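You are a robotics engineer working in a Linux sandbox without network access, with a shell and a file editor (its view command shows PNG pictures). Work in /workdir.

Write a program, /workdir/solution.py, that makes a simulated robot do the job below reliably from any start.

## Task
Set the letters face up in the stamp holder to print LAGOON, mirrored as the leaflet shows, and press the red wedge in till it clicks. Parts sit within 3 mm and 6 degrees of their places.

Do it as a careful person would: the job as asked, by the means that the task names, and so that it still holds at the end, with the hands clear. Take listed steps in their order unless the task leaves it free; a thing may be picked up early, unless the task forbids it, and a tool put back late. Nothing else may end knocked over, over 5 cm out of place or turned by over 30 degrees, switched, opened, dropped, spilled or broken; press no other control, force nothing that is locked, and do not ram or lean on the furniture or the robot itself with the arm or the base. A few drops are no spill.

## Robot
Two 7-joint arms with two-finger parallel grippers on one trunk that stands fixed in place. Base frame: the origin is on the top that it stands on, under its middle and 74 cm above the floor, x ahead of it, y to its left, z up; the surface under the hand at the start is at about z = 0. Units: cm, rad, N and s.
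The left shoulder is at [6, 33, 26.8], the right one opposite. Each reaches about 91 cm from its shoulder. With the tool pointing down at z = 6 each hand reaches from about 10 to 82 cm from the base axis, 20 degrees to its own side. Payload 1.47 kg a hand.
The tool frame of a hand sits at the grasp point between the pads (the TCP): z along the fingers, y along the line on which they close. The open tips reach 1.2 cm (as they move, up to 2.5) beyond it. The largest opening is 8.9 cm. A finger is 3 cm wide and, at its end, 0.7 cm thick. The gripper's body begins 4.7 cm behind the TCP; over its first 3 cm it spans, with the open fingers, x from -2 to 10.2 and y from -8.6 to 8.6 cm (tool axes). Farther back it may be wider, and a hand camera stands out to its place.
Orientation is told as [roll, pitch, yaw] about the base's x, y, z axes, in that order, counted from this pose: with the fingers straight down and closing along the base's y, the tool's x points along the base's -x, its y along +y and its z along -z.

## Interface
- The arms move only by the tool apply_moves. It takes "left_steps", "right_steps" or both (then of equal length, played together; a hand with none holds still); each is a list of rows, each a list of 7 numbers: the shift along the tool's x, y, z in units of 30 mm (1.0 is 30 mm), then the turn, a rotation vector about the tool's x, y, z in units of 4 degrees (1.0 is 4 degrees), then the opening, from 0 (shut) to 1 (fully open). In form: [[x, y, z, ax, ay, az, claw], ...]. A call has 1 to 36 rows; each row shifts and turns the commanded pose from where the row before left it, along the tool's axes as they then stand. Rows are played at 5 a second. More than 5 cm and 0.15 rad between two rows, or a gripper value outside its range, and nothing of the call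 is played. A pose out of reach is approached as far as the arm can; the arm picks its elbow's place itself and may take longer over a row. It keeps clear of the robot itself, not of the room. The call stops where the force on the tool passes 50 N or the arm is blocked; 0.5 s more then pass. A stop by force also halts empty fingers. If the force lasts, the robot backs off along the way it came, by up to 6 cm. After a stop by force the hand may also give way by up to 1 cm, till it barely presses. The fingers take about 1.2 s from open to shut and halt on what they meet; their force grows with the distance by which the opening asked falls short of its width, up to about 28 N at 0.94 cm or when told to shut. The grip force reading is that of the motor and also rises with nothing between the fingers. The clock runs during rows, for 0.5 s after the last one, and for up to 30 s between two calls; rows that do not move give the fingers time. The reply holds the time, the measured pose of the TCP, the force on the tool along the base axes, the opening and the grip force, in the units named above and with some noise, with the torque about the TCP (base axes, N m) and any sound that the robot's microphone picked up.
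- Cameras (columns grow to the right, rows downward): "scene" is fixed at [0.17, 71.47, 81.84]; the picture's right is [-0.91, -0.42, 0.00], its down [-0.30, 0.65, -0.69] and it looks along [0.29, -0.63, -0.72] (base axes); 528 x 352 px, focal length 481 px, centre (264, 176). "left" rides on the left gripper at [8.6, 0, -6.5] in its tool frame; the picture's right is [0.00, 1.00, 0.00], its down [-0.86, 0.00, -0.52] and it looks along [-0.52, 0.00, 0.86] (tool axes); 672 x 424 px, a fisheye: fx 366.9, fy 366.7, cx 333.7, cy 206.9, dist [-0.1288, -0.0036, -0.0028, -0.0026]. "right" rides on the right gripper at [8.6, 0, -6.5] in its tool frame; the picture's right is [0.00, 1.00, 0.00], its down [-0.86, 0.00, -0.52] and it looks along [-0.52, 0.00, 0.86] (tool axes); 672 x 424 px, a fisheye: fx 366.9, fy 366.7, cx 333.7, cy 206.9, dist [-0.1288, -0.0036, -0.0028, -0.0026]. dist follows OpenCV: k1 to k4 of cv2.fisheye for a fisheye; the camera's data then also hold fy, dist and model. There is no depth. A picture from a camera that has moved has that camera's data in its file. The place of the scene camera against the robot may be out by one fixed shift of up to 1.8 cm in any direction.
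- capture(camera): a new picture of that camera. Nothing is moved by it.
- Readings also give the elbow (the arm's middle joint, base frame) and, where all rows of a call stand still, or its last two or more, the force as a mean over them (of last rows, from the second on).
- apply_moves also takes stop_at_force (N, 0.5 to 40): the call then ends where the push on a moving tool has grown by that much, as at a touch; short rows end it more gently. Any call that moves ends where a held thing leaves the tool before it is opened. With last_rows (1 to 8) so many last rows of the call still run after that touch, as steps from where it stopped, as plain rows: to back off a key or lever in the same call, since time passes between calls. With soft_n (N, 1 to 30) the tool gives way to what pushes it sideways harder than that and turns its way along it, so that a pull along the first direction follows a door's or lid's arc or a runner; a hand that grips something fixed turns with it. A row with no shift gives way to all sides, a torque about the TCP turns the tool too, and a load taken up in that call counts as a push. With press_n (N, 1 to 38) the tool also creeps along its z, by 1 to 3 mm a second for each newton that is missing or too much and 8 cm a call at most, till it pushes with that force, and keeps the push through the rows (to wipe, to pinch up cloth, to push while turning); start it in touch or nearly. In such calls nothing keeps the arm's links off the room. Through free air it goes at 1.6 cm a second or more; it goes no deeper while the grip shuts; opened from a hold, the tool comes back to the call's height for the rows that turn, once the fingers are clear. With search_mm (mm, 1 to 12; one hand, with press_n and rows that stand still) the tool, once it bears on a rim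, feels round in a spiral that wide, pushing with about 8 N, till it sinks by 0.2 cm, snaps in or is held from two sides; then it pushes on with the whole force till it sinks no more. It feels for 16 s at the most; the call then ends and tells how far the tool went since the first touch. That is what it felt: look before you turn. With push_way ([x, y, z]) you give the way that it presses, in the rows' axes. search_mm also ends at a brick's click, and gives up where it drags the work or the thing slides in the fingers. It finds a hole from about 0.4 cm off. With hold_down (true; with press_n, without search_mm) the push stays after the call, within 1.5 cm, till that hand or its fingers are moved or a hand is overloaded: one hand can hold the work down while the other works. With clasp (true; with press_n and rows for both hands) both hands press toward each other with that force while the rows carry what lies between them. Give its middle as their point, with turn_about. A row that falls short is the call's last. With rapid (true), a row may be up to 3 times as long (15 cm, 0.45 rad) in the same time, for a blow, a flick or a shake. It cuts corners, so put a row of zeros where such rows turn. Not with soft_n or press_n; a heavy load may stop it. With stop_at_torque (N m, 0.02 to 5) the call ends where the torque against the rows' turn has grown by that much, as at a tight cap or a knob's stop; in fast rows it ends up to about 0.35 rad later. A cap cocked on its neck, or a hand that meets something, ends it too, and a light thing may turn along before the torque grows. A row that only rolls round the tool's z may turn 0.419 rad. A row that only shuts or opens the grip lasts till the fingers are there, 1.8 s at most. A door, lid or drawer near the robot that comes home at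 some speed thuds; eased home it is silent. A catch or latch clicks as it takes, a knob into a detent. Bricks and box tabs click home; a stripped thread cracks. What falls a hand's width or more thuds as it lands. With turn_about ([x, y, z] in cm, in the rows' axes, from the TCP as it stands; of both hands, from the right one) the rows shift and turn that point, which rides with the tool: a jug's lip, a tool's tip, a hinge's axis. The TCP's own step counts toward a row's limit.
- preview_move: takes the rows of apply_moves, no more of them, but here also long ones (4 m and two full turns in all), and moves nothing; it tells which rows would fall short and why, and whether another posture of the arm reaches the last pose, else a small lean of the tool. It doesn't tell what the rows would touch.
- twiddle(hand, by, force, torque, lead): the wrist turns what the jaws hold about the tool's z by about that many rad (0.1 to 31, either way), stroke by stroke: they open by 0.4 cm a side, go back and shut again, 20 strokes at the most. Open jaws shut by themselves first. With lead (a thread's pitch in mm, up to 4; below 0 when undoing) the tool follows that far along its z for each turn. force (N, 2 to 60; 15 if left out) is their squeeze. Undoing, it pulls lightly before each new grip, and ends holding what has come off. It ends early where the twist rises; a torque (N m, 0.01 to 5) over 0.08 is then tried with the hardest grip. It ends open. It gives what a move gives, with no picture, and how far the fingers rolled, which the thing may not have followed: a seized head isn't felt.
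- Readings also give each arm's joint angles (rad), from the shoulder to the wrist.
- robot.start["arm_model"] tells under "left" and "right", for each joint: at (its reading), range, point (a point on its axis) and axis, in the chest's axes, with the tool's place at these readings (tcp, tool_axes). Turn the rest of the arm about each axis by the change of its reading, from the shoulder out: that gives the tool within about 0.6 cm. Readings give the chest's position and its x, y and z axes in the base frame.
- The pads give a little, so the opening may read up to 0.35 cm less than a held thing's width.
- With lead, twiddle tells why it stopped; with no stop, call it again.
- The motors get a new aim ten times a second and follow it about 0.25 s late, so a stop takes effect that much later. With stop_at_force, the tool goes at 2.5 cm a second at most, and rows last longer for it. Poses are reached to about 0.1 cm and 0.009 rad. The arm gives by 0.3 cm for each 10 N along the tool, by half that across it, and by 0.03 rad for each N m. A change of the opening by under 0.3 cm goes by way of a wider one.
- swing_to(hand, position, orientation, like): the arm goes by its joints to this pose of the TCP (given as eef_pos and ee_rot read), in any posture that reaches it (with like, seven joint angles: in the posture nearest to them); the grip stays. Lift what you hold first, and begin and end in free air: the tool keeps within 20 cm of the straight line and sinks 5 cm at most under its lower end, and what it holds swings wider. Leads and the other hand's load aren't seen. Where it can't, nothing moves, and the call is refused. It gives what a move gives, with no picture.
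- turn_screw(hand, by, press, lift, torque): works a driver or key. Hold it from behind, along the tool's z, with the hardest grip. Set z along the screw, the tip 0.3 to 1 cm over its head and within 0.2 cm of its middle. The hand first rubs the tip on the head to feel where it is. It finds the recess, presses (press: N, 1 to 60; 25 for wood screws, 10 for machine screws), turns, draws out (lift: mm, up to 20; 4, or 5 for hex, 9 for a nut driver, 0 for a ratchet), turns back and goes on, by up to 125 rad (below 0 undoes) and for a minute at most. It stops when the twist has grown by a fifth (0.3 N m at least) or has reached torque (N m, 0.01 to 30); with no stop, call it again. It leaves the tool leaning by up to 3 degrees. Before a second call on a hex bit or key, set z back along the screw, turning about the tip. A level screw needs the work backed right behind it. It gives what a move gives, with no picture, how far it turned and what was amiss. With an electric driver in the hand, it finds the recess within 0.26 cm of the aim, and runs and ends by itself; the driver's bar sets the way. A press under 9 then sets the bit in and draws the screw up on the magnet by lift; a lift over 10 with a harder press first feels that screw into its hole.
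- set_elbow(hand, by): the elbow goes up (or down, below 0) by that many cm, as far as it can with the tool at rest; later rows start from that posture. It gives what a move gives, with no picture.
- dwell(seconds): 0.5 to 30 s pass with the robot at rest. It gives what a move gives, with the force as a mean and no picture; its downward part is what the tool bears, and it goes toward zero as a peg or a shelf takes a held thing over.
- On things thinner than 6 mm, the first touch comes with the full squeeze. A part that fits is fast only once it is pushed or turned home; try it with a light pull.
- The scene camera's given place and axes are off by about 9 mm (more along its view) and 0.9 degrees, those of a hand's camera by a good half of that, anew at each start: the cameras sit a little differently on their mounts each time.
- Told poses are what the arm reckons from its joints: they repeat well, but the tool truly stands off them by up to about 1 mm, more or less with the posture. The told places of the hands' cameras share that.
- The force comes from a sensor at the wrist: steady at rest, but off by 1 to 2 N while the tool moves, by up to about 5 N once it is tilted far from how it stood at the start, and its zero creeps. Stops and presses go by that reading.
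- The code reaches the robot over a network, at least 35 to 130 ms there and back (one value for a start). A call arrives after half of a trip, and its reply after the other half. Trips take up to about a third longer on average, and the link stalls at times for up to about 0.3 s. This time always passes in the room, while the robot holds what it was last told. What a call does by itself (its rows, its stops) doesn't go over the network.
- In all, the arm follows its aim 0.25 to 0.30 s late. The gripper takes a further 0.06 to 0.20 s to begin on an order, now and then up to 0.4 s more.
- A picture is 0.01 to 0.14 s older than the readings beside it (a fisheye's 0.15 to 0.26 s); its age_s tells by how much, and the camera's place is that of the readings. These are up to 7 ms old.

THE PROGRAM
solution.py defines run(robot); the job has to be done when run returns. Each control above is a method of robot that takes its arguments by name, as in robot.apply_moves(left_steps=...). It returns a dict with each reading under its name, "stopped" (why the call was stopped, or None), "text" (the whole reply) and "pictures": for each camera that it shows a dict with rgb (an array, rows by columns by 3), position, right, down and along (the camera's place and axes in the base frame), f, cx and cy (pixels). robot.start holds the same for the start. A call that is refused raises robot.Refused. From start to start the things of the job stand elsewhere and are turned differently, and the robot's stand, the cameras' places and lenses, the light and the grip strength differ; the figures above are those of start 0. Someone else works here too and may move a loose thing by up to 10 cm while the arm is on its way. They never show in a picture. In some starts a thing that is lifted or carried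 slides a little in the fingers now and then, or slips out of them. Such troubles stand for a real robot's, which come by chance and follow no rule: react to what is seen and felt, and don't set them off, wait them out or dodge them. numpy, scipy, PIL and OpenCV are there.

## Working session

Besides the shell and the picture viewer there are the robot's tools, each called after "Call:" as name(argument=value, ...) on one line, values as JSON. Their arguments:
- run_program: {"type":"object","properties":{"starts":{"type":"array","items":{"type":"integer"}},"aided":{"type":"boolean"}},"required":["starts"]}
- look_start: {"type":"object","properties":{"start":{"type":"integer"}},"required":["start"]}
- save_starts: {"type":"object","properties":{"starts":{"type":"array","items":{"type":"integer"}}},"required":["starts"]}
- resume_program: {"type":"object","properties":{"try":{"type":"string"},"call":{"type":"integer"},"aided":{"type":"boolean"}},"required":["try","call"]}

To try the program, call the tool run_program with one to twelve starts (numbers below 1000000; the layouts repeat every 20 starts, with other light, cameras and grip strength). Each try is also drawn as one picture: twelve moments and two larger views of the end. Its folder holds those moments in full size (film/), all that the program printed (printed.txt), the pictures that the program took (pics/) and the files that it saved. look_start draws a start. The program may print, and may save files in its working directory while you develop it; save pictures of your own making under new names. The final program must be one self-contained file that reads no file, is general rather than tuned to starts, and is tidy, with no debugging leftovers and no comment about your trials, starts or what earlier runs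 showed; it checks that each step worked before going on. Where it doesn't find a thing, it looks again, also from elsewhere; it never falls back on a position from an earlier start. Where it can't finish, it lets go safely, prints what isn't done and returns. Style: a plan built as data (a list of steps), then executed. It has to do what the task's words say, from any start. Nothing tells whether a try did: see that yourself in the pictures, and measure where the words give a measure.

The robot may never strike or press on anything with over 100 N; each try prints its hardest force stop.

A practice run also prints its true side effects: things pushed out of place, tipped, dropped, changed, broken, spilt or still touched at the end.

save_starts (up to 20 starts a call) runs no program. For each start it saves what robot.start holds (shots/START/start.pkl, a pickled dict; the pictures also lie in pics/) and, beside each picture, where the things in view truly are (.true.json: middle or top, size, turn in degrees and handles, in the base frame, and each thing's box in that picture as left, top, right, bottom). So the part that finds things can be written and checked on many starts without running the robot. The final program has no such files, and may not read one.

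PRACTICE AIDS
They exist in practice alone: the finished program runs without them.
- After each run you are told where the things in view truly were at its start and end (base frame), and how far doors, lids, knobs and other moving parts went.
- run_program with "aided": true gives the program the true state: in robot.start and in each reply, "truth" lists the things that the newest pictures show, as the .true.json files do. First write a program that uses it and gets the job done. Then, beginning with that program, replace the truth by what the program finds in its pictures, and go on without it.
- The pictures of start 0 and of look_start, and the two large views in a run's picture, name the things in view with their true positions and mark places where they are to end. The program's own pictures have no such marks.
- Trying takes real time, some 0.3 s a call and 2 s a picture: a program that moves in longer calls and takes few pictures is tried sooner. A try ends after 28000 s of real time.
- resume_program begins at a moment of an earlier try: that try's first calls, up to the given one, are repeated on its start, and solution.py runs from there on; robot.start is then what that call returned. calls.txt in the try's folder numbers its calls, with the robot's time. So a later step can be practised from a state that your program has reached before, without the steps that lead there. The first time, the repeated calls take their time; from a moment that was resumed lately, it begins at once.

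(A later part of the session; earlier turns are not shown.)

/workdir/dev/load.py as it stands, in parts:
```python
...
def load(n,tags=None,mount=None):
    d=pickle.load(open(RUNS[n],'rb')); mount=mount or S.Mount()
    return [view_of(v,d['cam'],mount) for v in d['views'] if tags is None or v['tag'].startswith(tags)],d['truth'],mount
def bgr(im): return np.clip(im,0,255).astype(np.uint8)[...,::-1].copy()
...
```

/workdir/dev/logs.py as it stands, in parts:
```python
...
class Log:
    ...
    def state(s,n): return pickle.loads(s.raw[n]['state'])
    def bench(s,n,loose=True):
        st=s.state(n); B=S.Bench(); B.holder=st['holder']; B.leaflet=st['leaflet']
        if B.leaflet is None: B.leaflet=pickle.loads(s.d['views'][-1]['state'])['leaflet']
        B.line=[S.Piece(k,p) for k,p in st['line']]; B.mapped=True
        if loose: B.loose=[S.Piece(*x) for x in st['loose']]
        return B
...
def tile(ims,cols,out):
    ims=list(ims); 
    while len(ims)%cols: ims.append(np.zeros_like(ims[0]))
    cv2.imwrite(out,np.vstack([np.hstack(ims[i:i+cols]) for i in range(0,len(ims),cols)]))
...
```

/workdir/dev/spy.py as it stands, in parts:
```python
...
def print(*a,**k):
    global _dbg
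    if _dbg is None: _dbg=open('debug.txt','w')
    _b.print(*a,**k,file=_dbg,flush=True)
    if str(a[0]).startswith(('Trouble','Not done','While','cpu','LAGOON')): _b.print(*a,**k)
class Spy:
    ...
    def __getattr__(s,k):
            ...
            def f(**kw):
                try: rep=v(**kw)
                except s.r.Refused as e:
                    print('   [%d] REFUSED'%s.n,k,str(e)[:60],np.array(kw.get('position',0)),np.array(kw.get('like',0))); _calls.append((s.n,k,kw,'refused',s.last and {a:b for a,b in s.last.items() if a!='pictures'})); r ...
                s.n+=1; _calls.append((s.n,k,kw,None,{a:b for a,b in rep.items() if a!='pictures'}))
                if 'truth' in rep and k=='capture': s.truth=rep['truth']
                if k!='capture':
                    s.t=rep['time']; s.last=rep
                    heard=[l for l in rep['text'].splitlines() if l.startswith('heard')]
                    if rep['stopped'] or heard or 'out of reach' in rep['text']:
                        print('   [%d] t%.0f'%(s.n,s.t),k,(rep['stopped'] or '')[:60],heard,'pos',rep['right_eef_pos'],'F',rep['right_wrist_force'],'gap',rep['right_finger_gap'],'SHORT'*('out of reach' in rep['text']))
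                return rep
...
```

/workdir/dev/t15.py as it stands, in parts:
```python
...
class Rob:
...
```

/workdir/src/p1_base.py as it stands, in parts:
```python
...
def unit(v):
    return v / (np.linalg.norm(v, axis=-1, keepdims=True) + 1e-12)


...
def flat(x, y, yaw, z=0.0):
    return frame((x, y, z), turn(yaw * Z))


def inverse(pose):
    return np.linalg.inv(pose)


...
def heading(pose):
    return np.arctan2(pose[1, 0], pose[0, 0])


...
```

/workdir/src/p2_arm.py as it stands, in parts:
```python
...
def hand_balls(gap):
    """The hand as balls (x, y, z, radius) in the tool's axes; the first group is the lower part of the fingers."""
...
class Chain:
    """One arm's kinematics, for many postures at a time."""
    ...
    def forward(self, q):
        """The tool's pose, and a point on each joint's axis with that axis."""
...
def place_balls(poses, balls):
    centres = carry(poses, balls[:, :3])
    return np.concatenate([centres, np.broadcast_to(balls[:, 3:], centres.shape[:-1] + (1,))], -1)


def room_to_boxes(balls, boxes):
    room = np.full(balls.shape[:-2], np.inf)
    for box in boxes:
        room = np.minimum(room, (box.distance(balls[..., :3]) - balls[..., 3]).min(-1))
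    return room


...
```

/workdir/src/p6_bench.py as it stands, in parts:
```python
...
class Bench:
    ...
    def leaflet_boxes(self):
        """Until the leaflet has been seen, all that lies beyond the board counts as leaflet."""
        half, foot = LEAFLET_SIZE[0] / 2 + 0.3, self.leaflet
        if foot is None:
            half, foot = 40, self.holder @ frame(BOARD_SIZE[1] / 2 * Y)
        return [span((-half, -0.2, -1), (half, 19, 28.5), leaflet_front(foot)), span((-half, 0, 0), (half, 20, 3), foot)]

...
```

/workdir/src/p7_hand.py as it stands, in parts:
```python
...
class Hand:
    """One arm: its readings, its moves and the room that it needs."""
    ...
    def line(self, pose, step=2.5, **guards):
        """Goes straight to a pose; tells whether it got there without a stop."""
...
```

Call:
run_program(starts=[0,1,2,4,5,6], aided=true)

```text
start 0: the program ran to its end; ended at 652 s after 442 calls; force stops 0; side effects: none; picture: runs/020_start0/film.png
truly, at the start (base frame, cm): letter l block middle [38.5, -9.0, 2.4], turned -79.0 degrees; letter a block middle [34.9, -1.6, 2.4], turned -3.0 degrees; letter o block middle [37.9, -23.9, 2.4], turned 36.0 degrees; letter o block middle [27.7, 18.3, 2.4], turned 110.0 degrees; letter n block middle [32.1, -31.8, 2.4], turned 125.0 degrees; red locking wedge middle [36.0, 13.6, 2.3], turned -136.0 degrees; letter stamp leaflet middle [52.0, -0.2, 13.3], turned -92.0 degrees; stamp holder middle [26.8, -2.0, 2.6], turned -90.0 degrees; stamp project board middle [26.8, -2.0, 1.0], turned -90.0 degrees; letter e block middle [29.3, 24.0, 2.4], turned -90.0 degrees; letter m block middle [19.3, 15.5, 2.4], turned -90.0 degrees; letter c block middle [23.8, -27.0, 2.4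], turned -90.0 degrees
truly, at the end (base frame, cm): letter l block middle [26.8, -8.6, 4.4], turned -90.0 degrees; letter a block middle [26.8, -6.7, 4.4], turned -90.0 degrees; letter g block middle [26.8, -4.4, 4.4], turned -90.0 degrees; letter o block middle [26.8, 0.6, 4.4], turned 90.0 degrees; letter o block middle [26.8, -2.0, 4.4], turned -90.0 degrees; letter n block middle [26.8, 2.8, 4.4], turned 90.0 degrees; red locking wedge middle [26.8, 4.7, 4.3], turned 89.0 degrees; letter c block middle [23.8, -27.0, 2.4], turned -90.0 degrees
Trouble at 'set the G (piece 3)': the G is no longer where it was
Trouble at 'set the G (piece 3)': there is no free way for the arm
LAGOON is set and the wedge has clicked.
cpu 55 calls 437 time 652

start 1: the program ran to its end; ended at 771 s after 532 calls; force stops 0; side effects: none; picture: runs/020_start1/film.png
truly, at the start (base frame, cm): letter l block middle [42.3, -10.9, 2.4], turned 127.0 degrees; letter a block middle [21.2, -21.1, 2.4], turned -149.0 degrees; letter g block middle [43.7, 8.0, 2.4], turned 123.0 degrees; letter o block middle [42.1, -18.3, 2.4], turned 89.0 degrees; letter o block middle [15.6, 22.6, 1.4], turned 71.0 degrees; letter n block middle [16.2, -3.0, 1.2], turned 29.0 degrees; red locking wedge middle [35.1, -20.3, 2.3], turned -146.0 degrees; letter stamp leaflet middle [58.6, 4.7, 13.3], turned -90.0 degrees; letter e block middle [34.3, 24.0, 2.4], turned -90.0 degrees; letter m block middle [24.3, 15.5, 2.4], turned -90.0 degrees; stamp holder middle [31.8, -2.0, 2.6], turned -90.0 degrees; stamp project board middle [31.8, -2.0, 1.0], turned -90.0 degrees; letter c block middle [28.8, -27.0, 2.4], turned -90.0 degrees
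truly, at the end (base frame, cm): letter l block middle [31.8, -8.6, 4.4], turned -90.0 degrees; letter a block middle [31.8, -6.7, 4.4], turned -90.0 degrees; letter g block middle [31.8, -4.4, 4.4], turned -90.0 degrees; letter o block middle [31.9, -2.0, 4.4], turned 89.0 degrees; letter o block middle [31.9, 0.6, 4.4], turned 89.0 degrees; letter n block middle [31.8, 2.8, 4.4], turned -91.0 degrees; red locking wedge middle [31.9, 4.7, 4.3], turned -91.0 degrees; letter c block middle [28.8, -27.0, 2.4], turned -90.0 degrees
Trouble at 'set the L (piece 1)': the L has slid too far in the fingers to be set
Trouble at 'set the O (piece 4)': the O slipped out of the fingers
Trouble at 'set the O (piece 5)': there is no free way for the arm
LAGOON is set and the wedge has clicked.
cpu 64 calls 515 time 771

start 2: the program ran to its end; ended at 595 s after 422 calls; force stops 0; side effects: none; picture: runs/020_start2/film.png
truly, at the start (base frame, cm): letter l block middle [37.7, -7.4, 2.4], turned -112.0 degrees; letter a block middle [38.1, -21.3, 2.4], turned -169.0 degrees; letter g block middle [19.4, -3.8, 2.4], turned 108.0 degrees; letter o block middle [38.3, -28.2, 2.4], turned -44.0 degrees; letter o block middle [44.5, -15.6, 2.4], turned 84.0 degrees; letter n block middle [38.5, -15.2, 2.4], turned -174.0 degrees; red locking wedge middle [23.5, -24.4, 2.3], turned 70.0 degrees; letter stamp leaflet middle [57.8, -17.0, 13.3], turned -90.0 degrees; letter e block middle [34.3, 9.0, 2.4], turned -90.0 degrees; stamp holder middle [31.8, -17.0, 2.6], turned -90.0 degrees; stamp project board middle [31.8, -17.0, 1.0], turned -90.0 degrees; letter m block middle [24.3, 0.5, 2.4], turned -90.0 degrees; letter c block middle [28.8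, -42.0, 2.4], turned -90.0 degrees
truly, at the end (base frame, cm): letter l block middle [31.8, -23.6, 4.4], turned -90.0 degrees; letter a block middle [31.8, -21.7, 4.4], turned -90.0 degrees; letter g block middle [31.8, -19.4, 4.4], turned -90.0 degrees; letter o block middle [31.8, -17.0, 4.4], turned -90.0 degrees; letter o block middle [31.8, -14.4, 4.4], turned -90.0 degrees; letter n block middle [31.8, -12.0, 4.4], turned 90.0 degrees; red locking wedge middle [31.8, -10.3, 4.3], turned -90.0 degrees; letter c block middle [28.8, -42.0, 2.4], turned -90.0 degrees; stamp holder middle [31.8, -17.0, 2.6], turned -90.0 degrees; stamp project board middle [31.8, -17.0, 1.0], turned -90.0 degrees; letter stamp leaflet middle [57.8, -17.0, 13.3], turned -90.0 degrees
Trouble at 'set the A (piece 2)': the A slipped out of the fingers
Trouble at 'set the G (piece 3)': the G slipped out of the fingers
Trouble at 'set the wedge (piece 7)': there is no free way for the arm
LAGOON is set and the wedge has clicked.
cpu 59 calls 420 time 595

start 4: the program ran to its end; ended at 333 s after 229 calls; force stops 0; side effects: none; picture: runs/020_start4/film.png
truly, at the start (base frame, cm): letter l block middle [30.8, 15.7, 2.4], turned -80.0 degrees; letter a block middle [20.2, 4.2, 2.4], turned -80.0 degrees; letter g block middle [24.5, 21.3, 2.4], turned 104.0 degrees; letter o block middle [41.6, -30.6, 1.2], turned 89.0 degrees; letter o block middle [33.5, -0.3, 2.4], turned -48.0 degrees; letter n block middle [18.6, -8.9, 2.4], turned -173.0 degrees; red locking wedge middle [15.5, 4.9, 2.3], turned 25.0 degrees; letter stamp leaflet middle [51.8, -6.7, 13.3], turned -88.0 degrees; stamp holder middle [26.8, -7.0, 2.6], turned -90.0 degrees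; stamp project board middle [26.8, -7.0, 1.0], turned -90.0 degrees; letter e block middle [29.3, 19.0, 2.4], turned -90.0 degrees; letter m block middle [19.3, 10.5, 2.4], turned -90.0 degrees; letter c block middle [23.8, -32.0, 2.4], turned -90.0 degrees
truly, at the end (base frame, cm): letter l block middle [26.8, -13.6, 4.4], turned -90.0 degrees; letter a block middle [26.8, -11.7, 4.4], turned -90.0 degrees; letter g block middle [26.9, -9.4, 4.4], turned -90.0 degrees; letter o block middle [26.8, -4.4, 4.4], turned 90.0 degrees; letter o block middle [26.8, -7.0, 4.4], turned 90.0 degrees; letter n block middle [26.8, -2.2, 4.4], turned 90.0 degrees; red locking wedge middle [26.8, -0.3, 4.3], turned 90.0 degrees; letter c block middle [23.8, -32.0, 2.4], turned -90.0 degrees
LAGOON is set and the wedge has clicked.
cpu 15 calls 229 time 333

start 5: the program ran to its end; ended at 522 s after 358 calls; force stops 0; side effects: none; picture: runs/020_start5/film.png
truly, at the start (base frame, cm): letter l block middle [20.8, 16.8, 0.9], turned -96.0 degrees; letter a block middle [51.7, -39.3, 1.2], turned -102.0 degrees; letter g block middle [24.6, -17.9, 2.4], turned -178.0 degrees; letter o block middle [37.1, -28.8, 2.4], turned 50.0 degrees; letter o block middle [46.3, -9.5, 2.4], turned 85.0 degrees; letter n block middle [47.4, -31.4, 2.4], turned -44.0 degrees; red locking wedge middle [46.9, -0.5, 2.3], turned -2.0 degrees; stamp holder middle [36.8, -12.0, 2.6], turned -90.0 degrees; stamp project board middle [36.8, -12.0, 1.0], turned -90.0 degrees; letter stamp leaflet middle [62.6, -13.3, 13.3], turned -88.0 degrees; letter e block middle [39.3, 14.0, 2.4], turned -90.0 degrees; letter m block middle [29.3, 5.5, 2.4], turned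 -90.0 degrees; letter c block middle [33.8, -37.0, 2.4], turned -90.0 degrees
truly, at the end (base frame, cm): letter l block middle [36.8, -18.6, 4.4], turned -90.0 degrees; letter a block middle [36.8, -16.7, 4.4], turned -90.0 degrees; letter g block middle [36.9, -14.4, 4.4], turned -90.0 degrees; letter o block middle [36.8, -12.0, 4.4], turned 90.0 degrees; letter o block middle [36.8, -9.4, 4.4], turned -90.0 degrees; letter n block middle [36.8, -7.2, 4.4], turned -90.0 degrees; red locking wedge middle [36.8, -5.3, 4.3], turned -90.0 degrees; letter c block middle [33.8, -37.0, 2.4], turned -90.0 degrees; stamp holder middle [36.8, -12.0, 2.6], turned -90.0 degrees; stamp project board middle [36.8, -12.0, 1.0], turned -90.0 degrees
Trouble at 'set the L (piece 1)': there is no free way for the arm
LAGOON is set and the wedge has clicked.
cpu 39 calls 356 time 522

start 6: the program ran to its end; ended at 1743 s after 1035 calls; force stops 3, the hardest at 50 N; side effects: none; picture: runs/020_start6/film.png
truly, at the start (base frame, cm): letter l block middle [25.4, -3.4, 2.4], turned -160.0 degrees; letter a block middle [32.3, -45.7, 1.1], turned -1.0 degrees; letter g block middle [22.6, -19.1, 2.4], turned 6.0 degrees; letter o block middle [17.1, -31.1, 1.7], turned 76.0 degrees; letter o block middle [29.6, 2.7, 2.4], turned -37.0 degrees; letter n block middle [31.3, -27.7, 2.4], turned -170.0 degrees; red locking wedge middle [38.0, -18.2, 2.3], turned 89.0 degrees; letter stamp leaflet middle [56.4, -7.6, 13.3], turned -90.0 degrees; letter e block middle [34.3, 14.0, 2.4], turned -90.0 degrees; stamp holder middle [31.8, -12.0, 2.6], turned -90.0 degrees; stamp project board middle [31.8, -12.0, 1.0], turned -90.0 degrees; letter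 m block middle [24.3, 5.5, 2.4], turned -90.0 degrees; letter c block middle [28.8, -37.0, 2.4], turned -90.0 degrees
truly, at the end (base frame, cm): letter l block middle [31.8, -18.6, 4.4], turned -90.0 degrees; letter a block middle [37.7, -38.1, 2.3], turned 60.0 degrees; letter g block middle [22.6, -19.1, 2.4], turned 6.0 degrees; letter o block middle [17.1, -31.1, 1.7], turned 76.0 degrees; letter o block middle [29.6, 2.7, 2.4], turned -37.0 degrees; letter n block middle [31.3, -27.7, 2.4], turned -170.0 degrees; red locking wedge middle [38.0, -18.2, 2.3], turned 89.0 degrees; letter c block middle [28.8, -37.0, 2.4], turned -90.0 degrees; stamp holder middle [31.8, -12.1, 2.6], turned -90.0 degrees; stamp project board middle [31.8, -12.0, 1.0], turned -90.0 degrees
Trouble at 'set the L (piece 1)': the L is no longer where it was
Trouble at 'set the A (piece 2)': there is no free way for the arm
Trouble at 'find the pieces': not in sight: A
Trouble at 'set the A (piece 2)': there is no free way for the arm
Trouble at 'set the A (piece 2)': there is no free way for the arm
Trouble at 'set the A (piece 2)': there is no free way for the arm
Trouble at 'set the A (piece 2)': there is no free way for the arm
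Trouble at 'set the A (piece 2)': there is no free way for the arm
Trouble at 'set the A (piece 2)': there is no free way for the arm
Not done: find the pieces; set the A (piece 2); set the G (piece 3); set the O (piece 4); set the O (piece 5); set the N (piece 6); proofread the line; set the wedge (piece 7); press the wedge till it clicks; check the stamp and take the hand away
cpu 289 calls 1025 time 1743
```

```bash
cd /workdir; python3 dev/odd.py runs/020_start[01245]; python3 dev/odd.py runs/020_start6 | head -50
```

```text
== runs/020_start0
Trouble at 'set the G (piece 3)': the G is no longer where it was
   [157] REFUSED swing_to it found no way there; nothing moved [19.17 31.23 25.99] [ 1.2   0.57  0.    1.27  0.54  1.27 -1.57]
   [157] REFUSED swing_to it found no way there; nothing moved [19.73 32.47 25.99] [ 1.18  0.82  0.    0.83  0.52  1.57 -1.72]
   [158] REFUSED swing_to it found no way there; nothing moved [21.43 32.01 27.42] [ 1.24  0.84  0.    0.69  0.26  1.63 -1.63]
   [158] REFUSED swing_to it found no way there; nothing moved [20.69 30.35 27.42] [ 1.25  0.6   0.    1.11  0.26  1.38 -1.41]
   [181] enter G? [ 4.67 22.31  1.2 ] tilt90 yaw-104 at [ 4.5  22.24  1.9 ] sup 0.46
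   [206] again True G? [ 4.73 22.22  1.2 ] tilt90 yaw-105 sup 0.79 true g blo [4.7, 22.3, 1.2] tilt90 yaw22.0
   [211] REFUSED swing_to it found no way there; nothing moved [28.5  11.96  9.46] [0.93 0.5  0.   1.77 0.44 1.23 0.71]
Trouble at 'set the G (piece 3)': there is no free way for the arm
   [422] t625 row 14 force ['heard: snap'] pos [26.78, 5.49, 6.82] F [0.2, 0.7, 0.9] gap 2.8
cpu 55 calls 437 time 652
== runs/020_start1
   [82] held L shift [ 0.66  0.02 -0.26] turn [-0.2  11.31  0.12] sup 0.72 first 0.62 true l blo [31.8, -8.4, 8.3] tilt0 yaw-91.0 [31.79 -7.73  8.42]
Trouble at 'set the L (piece 1)': the L has slid too far in the fingers to be set
   [109] REFUSED swing_to it found no way there; nothing moved [21.11 29.42 19.06] [ 1.29  0.35  0.    1.86  0.53  0.54 -0.96]
   [109] REFUSED swing_to it found no way there; nothing moved [22.3  29.85 19.06] [ 1.22  0.43  0.    1.71  0.6   0.74 -1.27]
   [109] REFUSED swing_to it found no way there; nothing moved [21.59 27.6  20.47] [ 1.28  0.38  0.    1.68  0.18  0.87 -0.65]
   [109] REFUSED swing_to it found no way there; nothing moved [23.33 30.57 19.06] [ 1.17  0.54  0.    1.51  0.6   0.97 -1.51]
   [109] REFUSED swing_to it found no way there; nothing moved [23.25 28.16 27.47] [ 1.23  0.42  0.    1.41  0.22  1.15 -0.94]
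   [109] REFUSED swing_to it found no way there; nothing moved [19.83 27.37 27.47] [ 1.33  0.29  0.    1.61  0.08  0.98 -0.28]
   [109] REFUSED swing_to it found no way there; nothing moved [24.68 29.19 27.47] [ 1.2   0.54  0.    1.22  0.25  1.29 -1.22]
   [109] REFUSED swing_to it found no way there; nothing moved [25.81 30.55 27.47] [ 1.18  0.72  0.    0.91  0.26  1.48 -1.46]
   [159] held L shift [-0.   -0.01  0.33] turn [-0.12 -2.11  0.13] sup 0.81 first 0.63 true l blo [31.7, -8.3, 7.9] tilt0 yaw-90.0 [31.75 -8.3   7.86]
   [179] held A shift [ 0.01 -0.02 -0.1 ] turn [-0.29 -1.01  0.06] sup 0.53 first 0.51 true a blo [23.7, -7.8, 7.4] tilt0 yaw90.0 [23.8  -7.91  7.46]
Trouble at 'set the O (piece 4)': the O slipped out of the fingers
   [237] t343 row 1 the held thing left the tool; [] pos [31.79, -1.38, 10.67] F [0.6, -0.1, 0.4] gap 0.0
   [355] REFUSED swing_to it found no way there; nothing moved [38.93  7.59  9.14] [ 1.22  0.87  0.    1.36 -0.73  1.7   2.48]
Trouble at 'set the O (piece 5)': there is no free way for the arm
   [382] REFUSED swing_to it found no way there; nothing moved [21.11 29.42 19.06] [ 1.29  0.35  0.    1.86  0.53  0.54 -0.96]
   [382] REFUSED swing_to it found no way there; nothing moved [22.3  29.85 19.06] [ 1.22  0.43  0.    1.71  0.6   0.74 -1.27]
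   [382] REFUSED swing_to it found no way there; nothing moved [21.59 27.6  20.47] [ 1.28  0.38  0.    1.68  0.18  0.87 -0.65]
   [382] REFUSED swing_to it found no way there; nothing moved [23.33 30.57 19.06] [ 1.17  0.54  0.    1.51  0.6   0.97 -1.51]
   [382] REFUSED swing_to it found no way there; nothing moved [23.25 28.16 27.47] [ 1.23  0.42  0.    1.41  0.22  1.15 -0.94]
   [382] REFUSED swing_to it found no way there; nothing moved [19.83 27.37 27.47] [ 1.33  0.29  0.    1.61  0.08  0.98 -0.28]
   [382] REFUSED swing_to it found no way there; nothing moved [24.68 29.19 27.47] [ 1.2   0.54  0.    1.22  0.25  1.29 -1.22]
   [382] REFUSED swing_to it found no way there; nothing moved [25.81 30.55 27.47] [ 1.18  0.72  0.    0.91  0.26  1.48 -1.46]
   [434] held O shift [-0.02 -0.01 -0.17] turn [-0.06 -3.29  0.1 ] sup 0.88 first 0.88 true o blo [23.9, 6.2, 7.6] tilt0 yaw-120.0 [23.79  6.23  7.41]
   [473] held N shift [-0.15 -0.01  0.25] turn [-0.19  0.59  0.07] sup 0.75 first 0.74 true n blo [31.9, 3.4, 8.0] tilt0 yaw-90.0 [31.89  3.47  7.94]
   [500] t747 row 13 force ['heard: snap'] pos [31.86, 5.65, 6.88] F [0.1, 0.3, 0.4] gap 2.82
cpu 64 calls 515 time 771
== runs/020_start2
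   [69] enter None at [ 31.05 -26.47   1.9 ] sup 0.88
   [80] held L shift [-0.03  0.02 -0.01] turn [-0.06 -4.79  0.01] sup 0.78 first 0.73 true l blo [31.8, -23.4, 8.2] tilt0 yaw-90.0 [ 31.85 -23.42   8.16]
   [98] t140 swing_to stopped the held thing left the tool; the comm [] pos [33.0, -20.9, 10.55] F [-0.6, 0.0, -0.1] gap 0.0
Trouble at 'set the A (piece 2)': the A slipped out of the fingers
   [156] enter None at [ 30.55 -26.72   1.9 ] sup 0.31
   [172] enter None at [ 28.29 -18.97   1.9 ] sup 0.23
   [204] t291 swing_to stopped the held thing left the tool; the comm [] pos [29.76, -14.59, 10.49] F [-0.2, -0.2, -0.4] gap 0.0
Trouble at 'set the G (piece 3)': the G slipped out of the fingers
   [336] REFUSED swing_to it found no way there; nothing moved [23.78 -6.08  9.49] [ 1.06 -0.09  0.    2.54 -0.16  0.93  2.74]
Trouble at 'set the wedge (piece 7)': there is no free way for the arm
   [368] REFUSED swing_to it found no way there; nothing moved [ 34.33 -33.79   7.97] [-0.01 -0.52  0.    3.11  1.23  0.27 -1.69]
   [391] slot 5 (([-0.07,  0.01]), (-1.6)) sup 0.85 0.50
   [405] t571 row 14 force ['heard: snap'] pos [31.78, -9.4, 6.83] F [0.3, 1.0, 0.2] gap 2.81
cpu 59 calls 420 time 595
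== runs/020_start4
   [214] t307 row 13 force ['heard: snap'] pos [26.8, 0.51, 6.86] F [-0.1, -0.1, 0.4] gap 2.79
cpu 15 calls 229 time 333
== runs/020_start5
   [81] REFUSED swing_to it found no way there; nothing moved [32.69 11.16  9.02] [ 1.4   0.64  0.    1.79 -0.97  1.39  2.47]
Trouble at 'set the L (piece 1)': there is no free way for the arm
   [145] enter None at [ 24.86 -19.54   1.9 ] sup 0.46
   [160] enter L? [28.6  12.03  2.1 ] tilt90 yaw170 at [27.88 11.73  1.9 ] sup 0.47
   [165] again True L? [28.47 12.    2.1 ] tilt90 yaw172 sup 0.83 true l blo [28.5, 12.0, 2.1] tilt90 yaw0.0
   [173] held L shift [ 0.36  0.   -0.07] turn [ 0.09 11.06 -0.09] sup 0.78 first 0.69 true l blo [26.6, 16.0, 7.4] tilt0 yaw-30.0 [26.94 15.84  7.29]
   [178] REFUSED swing_to it found no way there; nothing moved [25.31 20.71  8.27] [ 1.33  0.92  0.    1.09 -0.24  1.6   2.69]
   [341] t498 row 13 force ['heard: snap'] pos [36.82, -4.53, 6.89] F [0.0, 0.9, 0.2] gap 2.81
cpu 39 calls 356 time 522
== runs/020_start6
Trouble at 'set the L (piece 1)': the L is no longer where it was
   [130] enter A? [ 32.37 -45.57   1.05] tilt90 yaw-114 at [ 32.41 -45.69   1.9 ] sup 0.52
   [171] held L shift [-0.17  0.03  0.16] turn [-0.04 -3.6  -0.04] sup 0.74 first 0.68 true l blo [31.9, -18.3, 8.3] tilt0 yaw-90.0 [ 31.94 -18.47   8.04]
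   [184] again True A? [ 32.44 -45.5    1.05] tilt90 yaw-121 sup 0.76 true a blo [32.3, -45.7, 1.1] tilt90 yaw-1.0
   [188] REFUSED swing_to it found no way there; nothing moved [ 40.86 -35.63   8.87] [-0.44  0.51  0.    1.98  0.52  1.61 -2.79]
Trouble at 'set the A (piece 2)': there is no free way for the arm
   [217] REFUSED swing_to it found no way there; nothing moved [ 17.36 -26.73   7.94] [ 0.98 -0.64  0.    3.06 -0.3   1.19  2.74]
   [267] enter None at [ 17.36 -32.49   1.9 ] sup 0.63
   [285] enter None at None sup 0.39
Trouble at 'find the pieces': not in sight: A
   [367] REFUSED swing_to it found no way there; nothing moved [ 40.15 -38.9    8.87] [-0.62 -0.12  0.    2.9   1.77  0.93 -2.73]
Trouble at 'set the A (piece 2)': there is no free way for the arm
   [440] t709 swing_to stopped the arm was blocked (hand on something [] pos [52.05, -35.69, 17.06] F [-2.1, 1.4, 0.2] gap 8.88
   [443] enter G? [ 48.57 -27.45   0.82] tilt144 yaw-92 at [ 49.09 -28.87   1.9 ] sup 0.46
   [462] enter L? [ 49.93 -27.64   2.57] tilt59 yaw-72 at [ 49.09 -28.87   1.9 ] sup 0.33
   [479] enter None at [ 17.61 -32.49   1.9 ] sup 0.33
   [505] REFUSED swing_to it found no way there; nothing moved [ 38.15 -38.9    8.87] [-0.68 -0.17  0.    2.96  1.71  0.95 -2.73]
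Trouble at 'set the A (piece 2)': there is no free way for the arm
   [587] enter None at [ 17.11 -32.49   1.9 ] sup 0.68
   [596] enter None at [ 1.64 24.95  1.9 ] sup 0.35
   [596] REFUSED swing_to it found no way there; nothing moved [ 33.52 -40.32   7.94] [-0.21 -0.52  0.    3.11  1.26  0.24 -1.67]
   [623] REFUSED swing_to it found no way there; nothing moved [ 40.14 -36.9    8.87] [-0.54 -0.16  0.    2.94  1.85  0.91 -2.74]
Trouble at 'set the A (piece 2)': there is no free way for the arm
   [696] t1159 swing_to stopped the arm was blocked (hand on something [] pos [52.0, -35.71, 17.79] F [-2.8, 1.8, -0.1] gap 8.88
   [699] enter N? [ 48.55 -27.61   0.8 ] tilt144 yaw88 at [ 49.34 -28.87   1.9 ] sup 0.49
   [718] enter None at [ 49.34 -28.87   1.9 ] sup 0.41
   [735] enter None at [ 17.61 -32.49   1.9 ] sup 0.41
   [761] REFUSED swing_to it found no way there; nothing moved [ 38.87 -35.63   8.87] [-0.66  0.04  0.    2.7   1.23  1.14 -2.71]
Trouble at 'set the A (piece 2)': there is no free way for the arm
   [843] enter None at [ 17.36 -32.49   1.9 ] sup 0.55
   [852] enter None at [ 1.64 24.95  1.9 ] sup 0.24
   [852] REFUSED swing_to it found no way there; nothing moved [ 33.52 -40.32   7.94] [-0.21 -0.52  0.    3.11  1.26  0.24 -1.67]
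   [879] REFUSED swing_to it found no way there; nothing moved [ 40.16 -40.9    8.87] [-0.69 -0.09  0.    2.86  1.7   0.96 -2.72]
Trouble at 'set the A (piece 2)': there is no free way for the arm
   [955] enter G? [ 48.94 -27.39   0.5 ] tilt116 yaw-105 at [ 49.09 -28.87   1.9 ] sup 0.51
   [971] t1650 swing_to stopped the arm was blocked (hand on something [] pos [52.12, -35.73, 16.84] F [-2.1, 2.4, -0.2] gap 8.88
   [974] enter None at [ 49.09 -28.87   1.9 ] sup 0.34
   [991] enter None at [ 17.61 -32.49   1.9 ] sup 0.34
   [1017] REFUSED swing_to it found no way there; nothing moved [ 38.87 -37.63   8.87] [-0.72  0.08  0.    2.66  1.18  1.17 -2.71]
Trouble at 'set the A (piece 2)': there is no free way for the arm
Not done: find the pieces; set the A (piece 2); set the G (piece 3); set the O (piece 4); set the O (piece 5); set the N (piece 6); proofread the line; set the wedge
cpu 289 calls 1025 time 1743
```

```bash
cd /workdir && cat > dev/t23.py <<'EOF'
from logs import *
from S import *
import glob
for f in sorted(glob.glob(sys.argv[1])):
    L=Log(f); n0=int(f.split('start')[1]); start=pickle.load(open('shots/%d/start.pkl'%(n0%20),'rb')); ch=Chain(start,'right')
    prev=None; seen=set()
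    for n,k,kw,ref,rep in L.calls:
        if k=='swing_to' and kw['hand']=='right' and prev is not None:
            q0=np.array(prev['right_joint angles']); q1=np.array(kw['like'])
            way=q0+np.linspace(0,1,30)[:,None]*(q1-q0); T=ch.forward(way)[0]; P=T[:,:3,3]
            d=unit(P[-1]-P[0]); t=np.clip((P-P[0])@d,0,np.linalg.norm(P[-1]-P[0])); dev=np.linalg.norm(P-P[0]-t[:,None]*d,axis=1).max()
            sink=min(P[0,2],P[-1,2])-P[:,2].min(); held=0.3<prev['right_finger_gap']<3 and prev['right_gripper_force']>5
            key=tuple(q1.round(2))
            if (ref and key not in seen) or (not ref and (dev>17 or sink>3 or held and P[-1,2]<9.6)):
                print(f[-2:],n,'REF' if ref else ' ok','held' if held else '    ','dev %.0f sink %.1f'%(dev,sink),P[0].round(0),'->',P[-1].round(0),'lean %.0f->%.0f'%tuple(np.degrees(np.arctan2(T[[0,-1],2,0],-T[[0,-1],2,2]))),q0.round(1),q1.round(1))
            seen.add(key)
        if not ref and k!='capture': prev=rep
EOF
python3 dev/t23.py 'runs/020_start*' | grep -v 'REF      ' | cut -c1-170 | head -60
```

```text
t0 82  ok held dev 0 sink 0.0 [39. -9. 10.] -> [34. -7. 10.] lean -0->-0 [ 0.6  0.  -0.   2.4  0.   0.7 -2.7] [ 0.7 -0.1  0.   2.5  0.   0.7  1.8]
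t0 211 REF held dev 3 sink 0.0 [12. 21. 18.] -> [29. 12.  9.] lean 60->-30 [ 1.3  0.1  0.   2.4  1.8  0.7 -2.3] [0.9 0.5 0.  1.8 0.4 1.2 0.7]
t0 213  ok held dev 2 sink 0.0 [12. 21. 18.] -> [18.  7.  9.] lean 60->60 [ 1.3  0.1  0.   2.4  1.8  0.7 -2.3] [ 0.8  0.3  0.   2.3  1.1  1.2 -2.6]
t0 282  ok held dev 0 sink 0.0 [17.  9.  9.] -> [26. 13.  9.] lean -0->-0 [ 1.2  0.1  0.1  2.4 -0.   0.7 -2.8] [1.2 0.3 0.  2.1 0.  0.8 2.2]
t0 314  ok held dev 5 sink 0.3 [33. 11. 19.] -> [35.  4.  9.] lean -30->60 [ 0.8  0.1 -0.   2.1  0.7  0.9  1.5] [ 1.1  1.   0.   1.1 -0.4  2.   2.7]
t1 84  ok held dev 0 sink 0.0 [32. -8. 11.] -> [ 40. -12.  10.] lean -0->-11 [ 0.8 -0.2  0.   2.6  0.   0.7 -0.8] [ 0.6  0.   0.   2.5 -0.3  0.7 -1.2]
t1 355 REF held dev 4 sink 0.4 [28. 11.  9.] -> [39.  8.  9.] lean -30->60 [ 1.1  0.2  0.   2.4 -1.1  0.3 -1.5] [ 1.2  0.9  0.   1.4 -0.7  1.7  2.5]
t1 357  ok held dev 0 sink 0.0 [28. 11. 11.] -> [28. 11.  9.] lean -30->-30 [ 1.1  0.1  0.1  2.4 -1.   0.3 -1.6] [ 1.1  0.2  0.   2.4 -1.1  0.3 -1.5]
t1 432  ok held dev 1 sink 0.0 [29. -9. 20.] -> [22.  7.  9.] lean -0->60 [ 0.8 -0.4  0.   2.6  0.   1.  -0. ] [ 1.6  0.5  0.   2.  -0.8  1.4  2.6]
t2 336 REF held dev 2 sink 0.0 [ 24. -25.  10.] -> [24. -6.  9.] lean 15->15 [ 0.3 -0.6 -0.   3.   0.2  1.  -2.6] [ 1.1 -0.1  0.   2.5 -0.2  0.9  2.7]
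t2 338  ok held dev 2 sink 0.0 [ 24. -25.  11.] -> [ 38. -32.   9.] lean 15->15 [ 0.3 -0.6 -0.   2.9  0.2  1.1 -2.6] [-0.1 -0.2  0.   2.7  0.4  0.7 -2. ]
t5 81 REF held dev 2 sink 0.8 [19. 16.  8.] -> [33. 11.  9.] lean -30->60 [ 1.4  0.3  0.1  2.2 -1.   0.6 -1.3] [ 1.4  0.6  0.   1.8 -1.   1.4  2.5]
t5 83  ok held dev 0 sink 0.0 [19. 16. 11.] -> [27. 12.  9.] lean -30->-30 [ 1.3  0.2  0.1  2.2 -0.9  0.6 -1.3] [ 1.3  0.2  0.   2.2 -0.8  0.7 -1.2]
t5 171  ok held dev 1 sink 0.0 [34. 15. 19.] -> [28. 15.  9.] lean -30->-30 [0.8 0.4 0.  1.7 0.5 1.2 1.1] [1.  0.4 0.  1.9 0.7 0.9 1. ]
t6 188 REF held dev 1 sink 0.0 [ 32. -47.   8.] -> [ 41. -36.   9.] lean -30->60 [-0.8 -0.2 -0.   2.7  0.6  0.9  0.7] [-0.4  0.5  0.   2.   0.5  1.6 -2.8]
t6 190  ok held dev 0 sink 0.0 [ 32. -47.  11.] -> [ 35. -41.   9.] lean -30->-30 [-0.8 -0.2 -0.   2.7  0.6  1.   0.8] [-0.6 -0.3  0.   2.8  0.8  0.8  0.9]
t6 367 REF held dev 2 sink 0.1 [ 35. -41.   9.] -> [ 40. -39.   9.] lean -30->60 [-0.5 -0.3 -0.   2.8  0.8  0.8  0.9] [-0.6 -0.1  0.   2.9  1.8  0.9 -2.7]
t6 369  ok held dev 0 sink 0.0 [ 35. -41.  11.] -> [ 35. -39.   9.] lean -30->-30 [-0.6 -0.3 -0.   2.8  0.7  0.8  1. ] [-0.5 -0.3  0.   2.8  0.8  0.8  1. ]
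t6 505 REF held dev 2 sink 0.3 [ 35. -39.   9.] -> [ 38. -39.   9.] lean -30->60 [-0.5 -0.3  0.   2.8  0.8  0.8  1. ] [-0.7 -0.2  0.   3.   1.7  1.  -2.7]
t6 507  ok held dev 0 sink 0.0 [ 35. -39.  11.] -> [ 37. -39.   9.] lean -30->-30 [-0.5 -0.4  0.   2.8  0.8  0.8  1. ] [-0.5 -0.2  0.   2.8  0.8  0.8  1. ]
t6 588  ok      dev 20 sink 0.0 [ 19. -35.  11.] -> [ 5. 20.  7.] lean -15->45 [-0.3 -1.   0.   3.1  0.1  1.3  0.4] [ 1.5  0.3  0.   2.3  1.9  0.4 -2.4]
t6 623 REF held dev 2 sink 0.2 [ 37. -39.   9.] -> [ 40. -37.   9.] lean -30->60 [-0.5 -0.2 -0.   2.8  0.8  0.8  1. ] [-0.5 -0.2  0.   2.9  1.9  0.9 -2.7]
t6 625  ok held dev 0 sink 0.0 [ 37. -39.  11.] -> [ 37. -39.   9.] lean -30->-30 [-0.5 -0.3  0.   2.8  0.8  0.8  1. ] [-0.5 -0.2  0.   2.8  0.8  0.8  1. ]
t6 761 REF held dev 1 sink 0.7 [ 37. -39.   9.] -> [ 39. -36.   9.] lean -30->60 [-0.5 -0.2  0.   2.8  0.8  0.8  1. ] [-0.7  0.   0.   2.7  1.2  1.1 -2.7]
t6 763  ok held dev 0 sink 0.0 [ 37. -39.  11.] -> [ 37. -39.   9.] lean -30->-30 [-0.5 -0.3  0.   2.8  0.8  0.8  1. ] [-0.5 -0.2  0.   2.8  0.8  0.8  1. ]
t6 844  ok      dev 20 sink 0.0 [ 20. -35.  11.] -> [ 5. 20.  7.] lean -15->45 [-0.3 -1.  -0.   3.1  0.1  1.3  0.4] [ 1.5  0.3  0.   2.3  1.9  0.4 -2.4]
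t6 879 REF held dev 1 sink 0.4 [ 37. -39.   9.] -> [ 40. -41.   9.] lean -30->60 [-0.5 -0.2  0.   2.8  0.8  0.8  1. ] [-0.7 -0.1  0.   2.9  1.7  1.  -2.7]
t6 881  ok held dev 0 sink 0.0 [ 37. -39.  11.] -> [ 37. -39.   9.] lean -30->-30 [-0.5 -0.3  0.   2.8  0.8  0.8  1. ] [-0.5 -0.2  0.   2.8  0.8  0.8  1. ]
t6 1017 REF held dev 1 sink 0.6 [ 37. -39.   9.] -> [ 39. -38.   9.] lean -30->60 [-0.5 -0.2  0.   2.8  0.8  0.8  1. ] [-0.7  0.1  0.   2.7  1.2  1.2 -2.7]
t6 1019  ok held dev 0 sink 0.0 [ 37. -39.  11.] -> [ 37. -39.   9.] lean -30->-30 [-0.5 -0.3  0.   2.8  0.8  0.8  1. ] [-0.5 -0.2  0.   2.8  0.8  0.8  1. ]
```

```bash
cd /workdir && cat > dev/t24.py <<'EOF'
from logs import *
from S import *
import glob
for f in sorted(glob.glob('runs/02[0-9]_start*')+glob.glob('runs/01[6-9]_start*')):
    try: L=Log(f)
    except Exception as e: continue
    F=L.state(max(L.raw))['leaflet']; t=[t for v in L.raw.values() for t in v['truth'] or [] if 'leaflet' in t['name']][0]
    T=flat(*t['centre'][:2],np.radians(t['yaw']))
    if F is None: print(f,'None'); continue
    d=inverse(T)@F; print(f[5:],d[:2,3].round(1),np.degrees(heading(d)).round(1),end=' | ')
EOF
python3 dev/t24.py
```

```text
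016_start0 [ 0.  -9.4] 0.3 | 016_start1 [-0.1 -9.2] -0.1 | 016_start2 [ 0.1 -9.2] 0.3 | 016_start3 [-0.1 -9.4] 0.1 | 016_start4 [ 0.1 -9.3] -0.3 | 016_start5 [ 0.1 -9.3] -0.1 | 016_start6 [-0.1 -9.1] -0.2 | 016_start7 [ 0.1 -9.3] 0.4 | 016_start8 [ 0.3 -9.6] -0.3 | 016_start9 [ 0.1 -9.3] 0.2 | 017_start10 [-0.1 -9.2] -0.1 | 017_start11 [ 0.3 -9.4] 0.2 | 017_start12 [ 0.1 -9.5] -0.0 | 017_start13 [ 0.1 -9.4] -0.0 | 017_start14 [ 0.1 -9.3] -0.3 | 017_start15 [-0.1 -9.2] 0.0 | 017_start16 [ 0.1 -9.4] 0.3 | 017_start17 [-0.  -9.3] 0.9 | 017_start18 [-0.  -9.5] 0.1 | 017_start19 [ 0.3 -9.1] -0.1 | 017_start26 [ 0.1 -9.4] -0.3 | 017_start28 [ 0.1 -9.3] 0.1 | 018_start10 [-0.1 -9.1] -0.2 | 018_start14 [ 0.1 -9.3] -0.2 | 019_start10 [-0.  -9.3] -0.2 | 019_start3 [-0.  -9.3] 0.4 | 020_start0 [ 0.1 -9.4] 0.3 | 020_start1 [ 0.1 -9.4] -0.2 | 020_start2 [ 0.1 -9.3] 0.1 | 020_start4 [-0.  -9.4] -0.3 | 020_start5 [-0.1 -9.3] -0.1 | 020_start6 [-0.2 -9.2] -0.1 | 
```

```bash
cd /workdir && cat > dev/t25.py <<'EOF'
from logs import *
from S import *
from t15 import Rob
L=Log('runs/020_start6')
for n,k,kw,ref,rep in L.calls:
    if n in (438,439,440,441,442,443,695,696,970,971) and k=='swing_to': print(n,ref,np.round(kw['position'],1),np.round(kw['like'],2),rep['right_eef_pos'],rep['right_joint angles'],rep['stopped'])
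B=L.bench(443); r=Rob(6); R=Hand(r,'right',B); Lh=Hand(r,'left',B); R.other=Lh
for n,k,kw,ref,rep in L.calls:
    if n in (440,696,971) and not ref:
        q=np.array(rep['right_joint angles']); tool,near,far=R.chain.balls(q); f,b=hand_balls(8.88)
        print(tool[0,:3].round(2)); 
        for nm,balls in (('fing',place_balls(tool,f)),('body',place_balls(tool,b)),('far',far)):
            print(nm,room_to_boxes(balls,B.leaflet_boxes()),'max x',(balls[0,:,0]+balls[0,:,3]).max().round(1))
print([ (t['name'],t['centre'],t['size']) for t in L.raw[443]['truth']])
tile([bgr(L.raw[n]['rgb']) for n in sorted(L.raw) if 430<n<450][:4],2,'m.png')
EOF
python3 dev/t25.py; grep -n 'blocked' runs/020_start6/calls.txt | head -3
```

```text
438 None [ 38.4 -26.4  20. ] [ 0.2  -0.45  0.    2.56 -0.    1.04 -0.  ] [38.36, -26.47, 19.98] [0.187, -0.449, 0.01, 2.555, 0.009, 1.037, -0.007] None
439 None [ 50.8 -35.6  23. ] [-0.27  0.49  0.    1.45  0.38  1.9  -2.63] [50.75, -35.61, 23.07] [-0.321, 0.487, 0.065, 1.452, 0.358, 1.888, -2.618] None
440 None [ 55.8 -35.6   5. ] [-0.24  0.88  0.    1.33  0.38  1.64 -2.71] [52.05, -35.69, 17.06] [-0.274, 0.579, 0.017, 1.475, 0.363, 1.78, -2.672] stopped (right hand): the arm was blocked (hand on something outside); the commanded pose is now the measured one
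441 None [ 53.6 -36.    5.4] [-0.36  0.52  0.    1.98  0.81  1.15 -2.47] [53.61, -36.06, 5.42] [-0.339, 0.518, -0.028, 1.974, 0.824, 1.157, -2.484] None
695 None [ 51.  -35.6  23. ] [-0.27  0.5   0.    1.44  0.38  1.9  -2.63] [51.01, -35.59, 23.03] [-0.295, 0.494, 0.033, 1.44, 0.368, 1.895, -2.625] None
696 None [ 56.  -35.6   5. ] [-0.24  0.89  0.    1.31  0.38  1.64 -2.71] [52.0, -35.71, 17.79] [-0.295, 0.576, 0.04, 1.464, 0.36, 1.798, -2.655] stopped (right hand): the arm was blocked (hand on something outside); the commanded pose is now the measured one
970 None [ 50.8 -35.6  23. ] [-0.27  0.49  0.    1.45  0.38  1.9  -2.63] [50.84, -35.56, 23.05] [-0.298, 0.487, 0.038, 1.45, 0.365, 1.892, -2.621] None
971 None [ 55.8 -35.6   5. ] [-0.24  0.88  0.    1.33  0.38  1.64 -2.71] [52.12, -35.73, 16.84] [-0.291, 0.586, 0.037, 1.475, 0.363, 1.777, -2.665] stopped (right hand): the arm was blocked (hand on something outside); the commanded pose is now the measured one
[[ -0.51   0.7   -0.5   52.09]
 [  0.5    0.71   0.5  -35.71]
 [  0.7    0.01  -0.71  17.12]]
fing [2.141] max x 58.0
body [2.703] max x 69.6
far [16.222] max x 64.3
[[ -0.5    0.71  -0.5   52.03]
 [  0.5    0.71   0.5  -35.72]
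 [  0.71   0.    -0.7   17.81]]
fing [2.171] max x 58.0
body [2.786] max x 69.6
far [16.784] max x 64.3
[[ -0.5    0.71  -0.5   52.12]
 [  0.5    0.71   0.51 -35.62]
 [  0.71   0.01  -0.7   16.88]]
fing [2.069] max x 58.1
body [2.695] max x 69.7
far [16.14] max x 64.4
[('letter l block', [31.8, -18.6, 4.4], [1.8, 2.8, 2.5]), ('letter a block', [35.8, -38.2, 2.3], [2.1, 2.8, 2.5]), ('letter g block', [22.6, -19.1, 2.4], [2.4, 2.8, 2.5]), ('letter o block', [17.1, -31.1, 1.7], [2.6, 2.8, 2.5]), ('letter o block', [29.6, 2.7, 2.4], [2.6, 2.8, 2.5]), ('letter n block', [31.3, -27.7, 2.4], [2.0, 2.8, 2.5]), ('red locking wedge', [38.0, -18.2, 2.3], [1.4, 2.8, 2.2]), ('letter c block', [28.8, -37.0, 2.4], [2.2, 2.8, 2.5]), ('letter stamp leaflet', [56.4, -7.6, 13.3], [42.0, 19.3, 26.5]), ('stamp holder', [31.8, -12.1, 2.6], [17.4, 4.5, 2.8]), ('stamp project board', [31.8, -12.0, 1.0], [62.0, 26.0, 2.0])]
```

View /workdir/m.png

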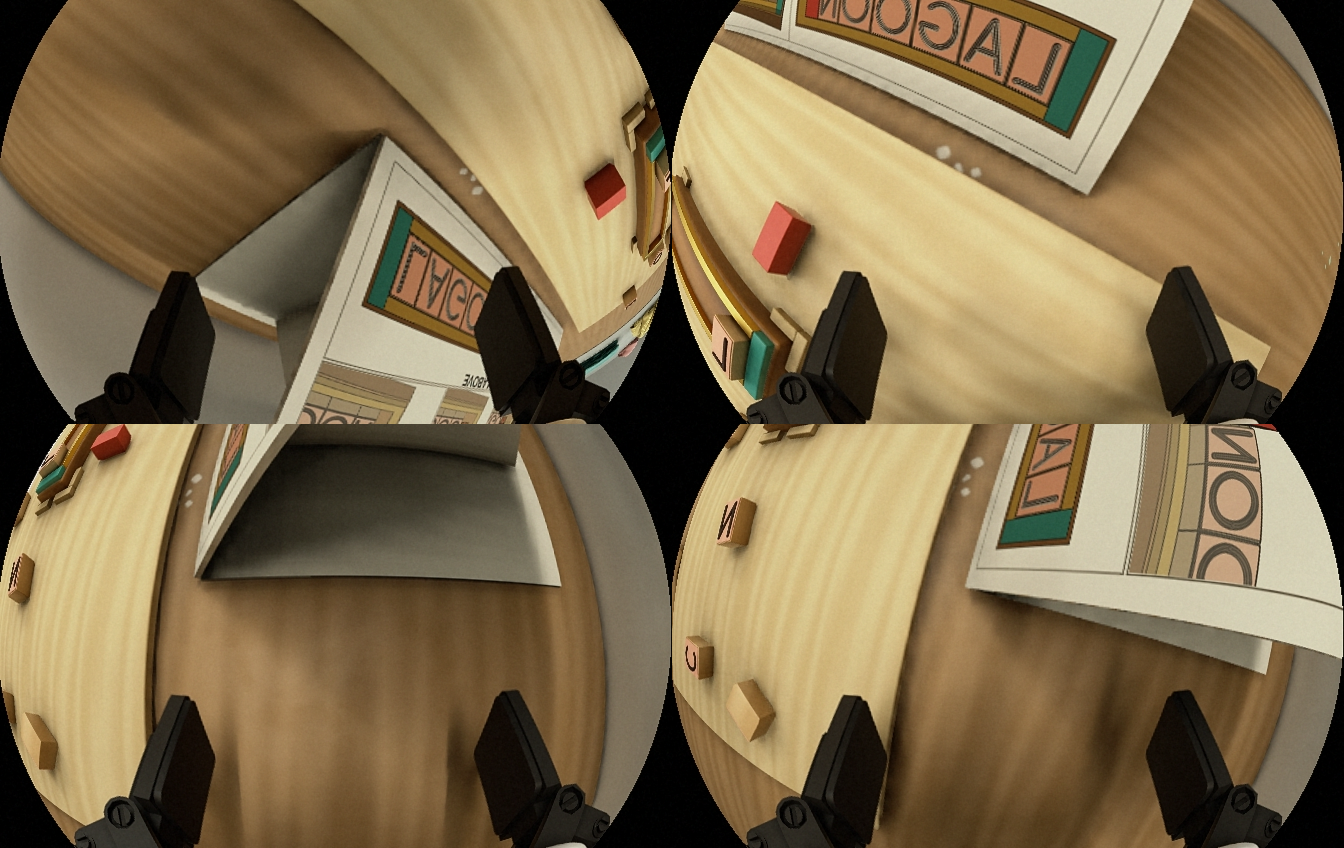

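```bash
cd /workdir && cat > dev/t26.py <<'EOF'
from logs import *
from S import *
import json
ims=[]
for n in (6,10,0,11,14,3):
    s=pickle.load(open('shots/%d/start.pkl'%n,'rb')); p=s['pictures']['scene']
    T=json.load(open(glob.glob('shots/%d/pics/*scene*.true.json'%n)[0]))
    T=T if isinstance(T,list) else T.get('things',T)
    h=[t for t in T if 'holder' in t['name']][0]['centre']
    xs=h[0]+np.arange(60,-60,-0.4); ys=h[1]+np.arange(70,-110,-0.4)
    P=np.stack(np.broadcast_arrays(xs[:,None],ys[None,:],0.0),-1)-p['position']
    d=P@p['along']; u=p['cx']+p['f']*(P@p['right'])/d; v=p['cy']+p['f']*(P@p['down'])/d
    im=cv2.remap(bgr(p['rgb']),np.float32(u),np.float32(v),cv2.INTER_LINEAR)
    for k in range(-100,71,10): cv2.line(im,(int((70-k)/.4),0),(int((70-k)/.4),300),(255,255,0) if k%50 else (0,0,255),1) if k<=-40 or k==0 else 0
    for k in (30,40,0): cv2.line(im,(0,int((60-k)/.4)),(450,int((60-k)/.4)),(255,255,0),1)
    cv2.putText(im,'%d %s'%(n,h),(4,290),0,.5,(0,255,255),1); ims.append(im)
tile(ims,3,'m.png')
EOF
python3 dev/t26.py
```

```text
(no output)
```

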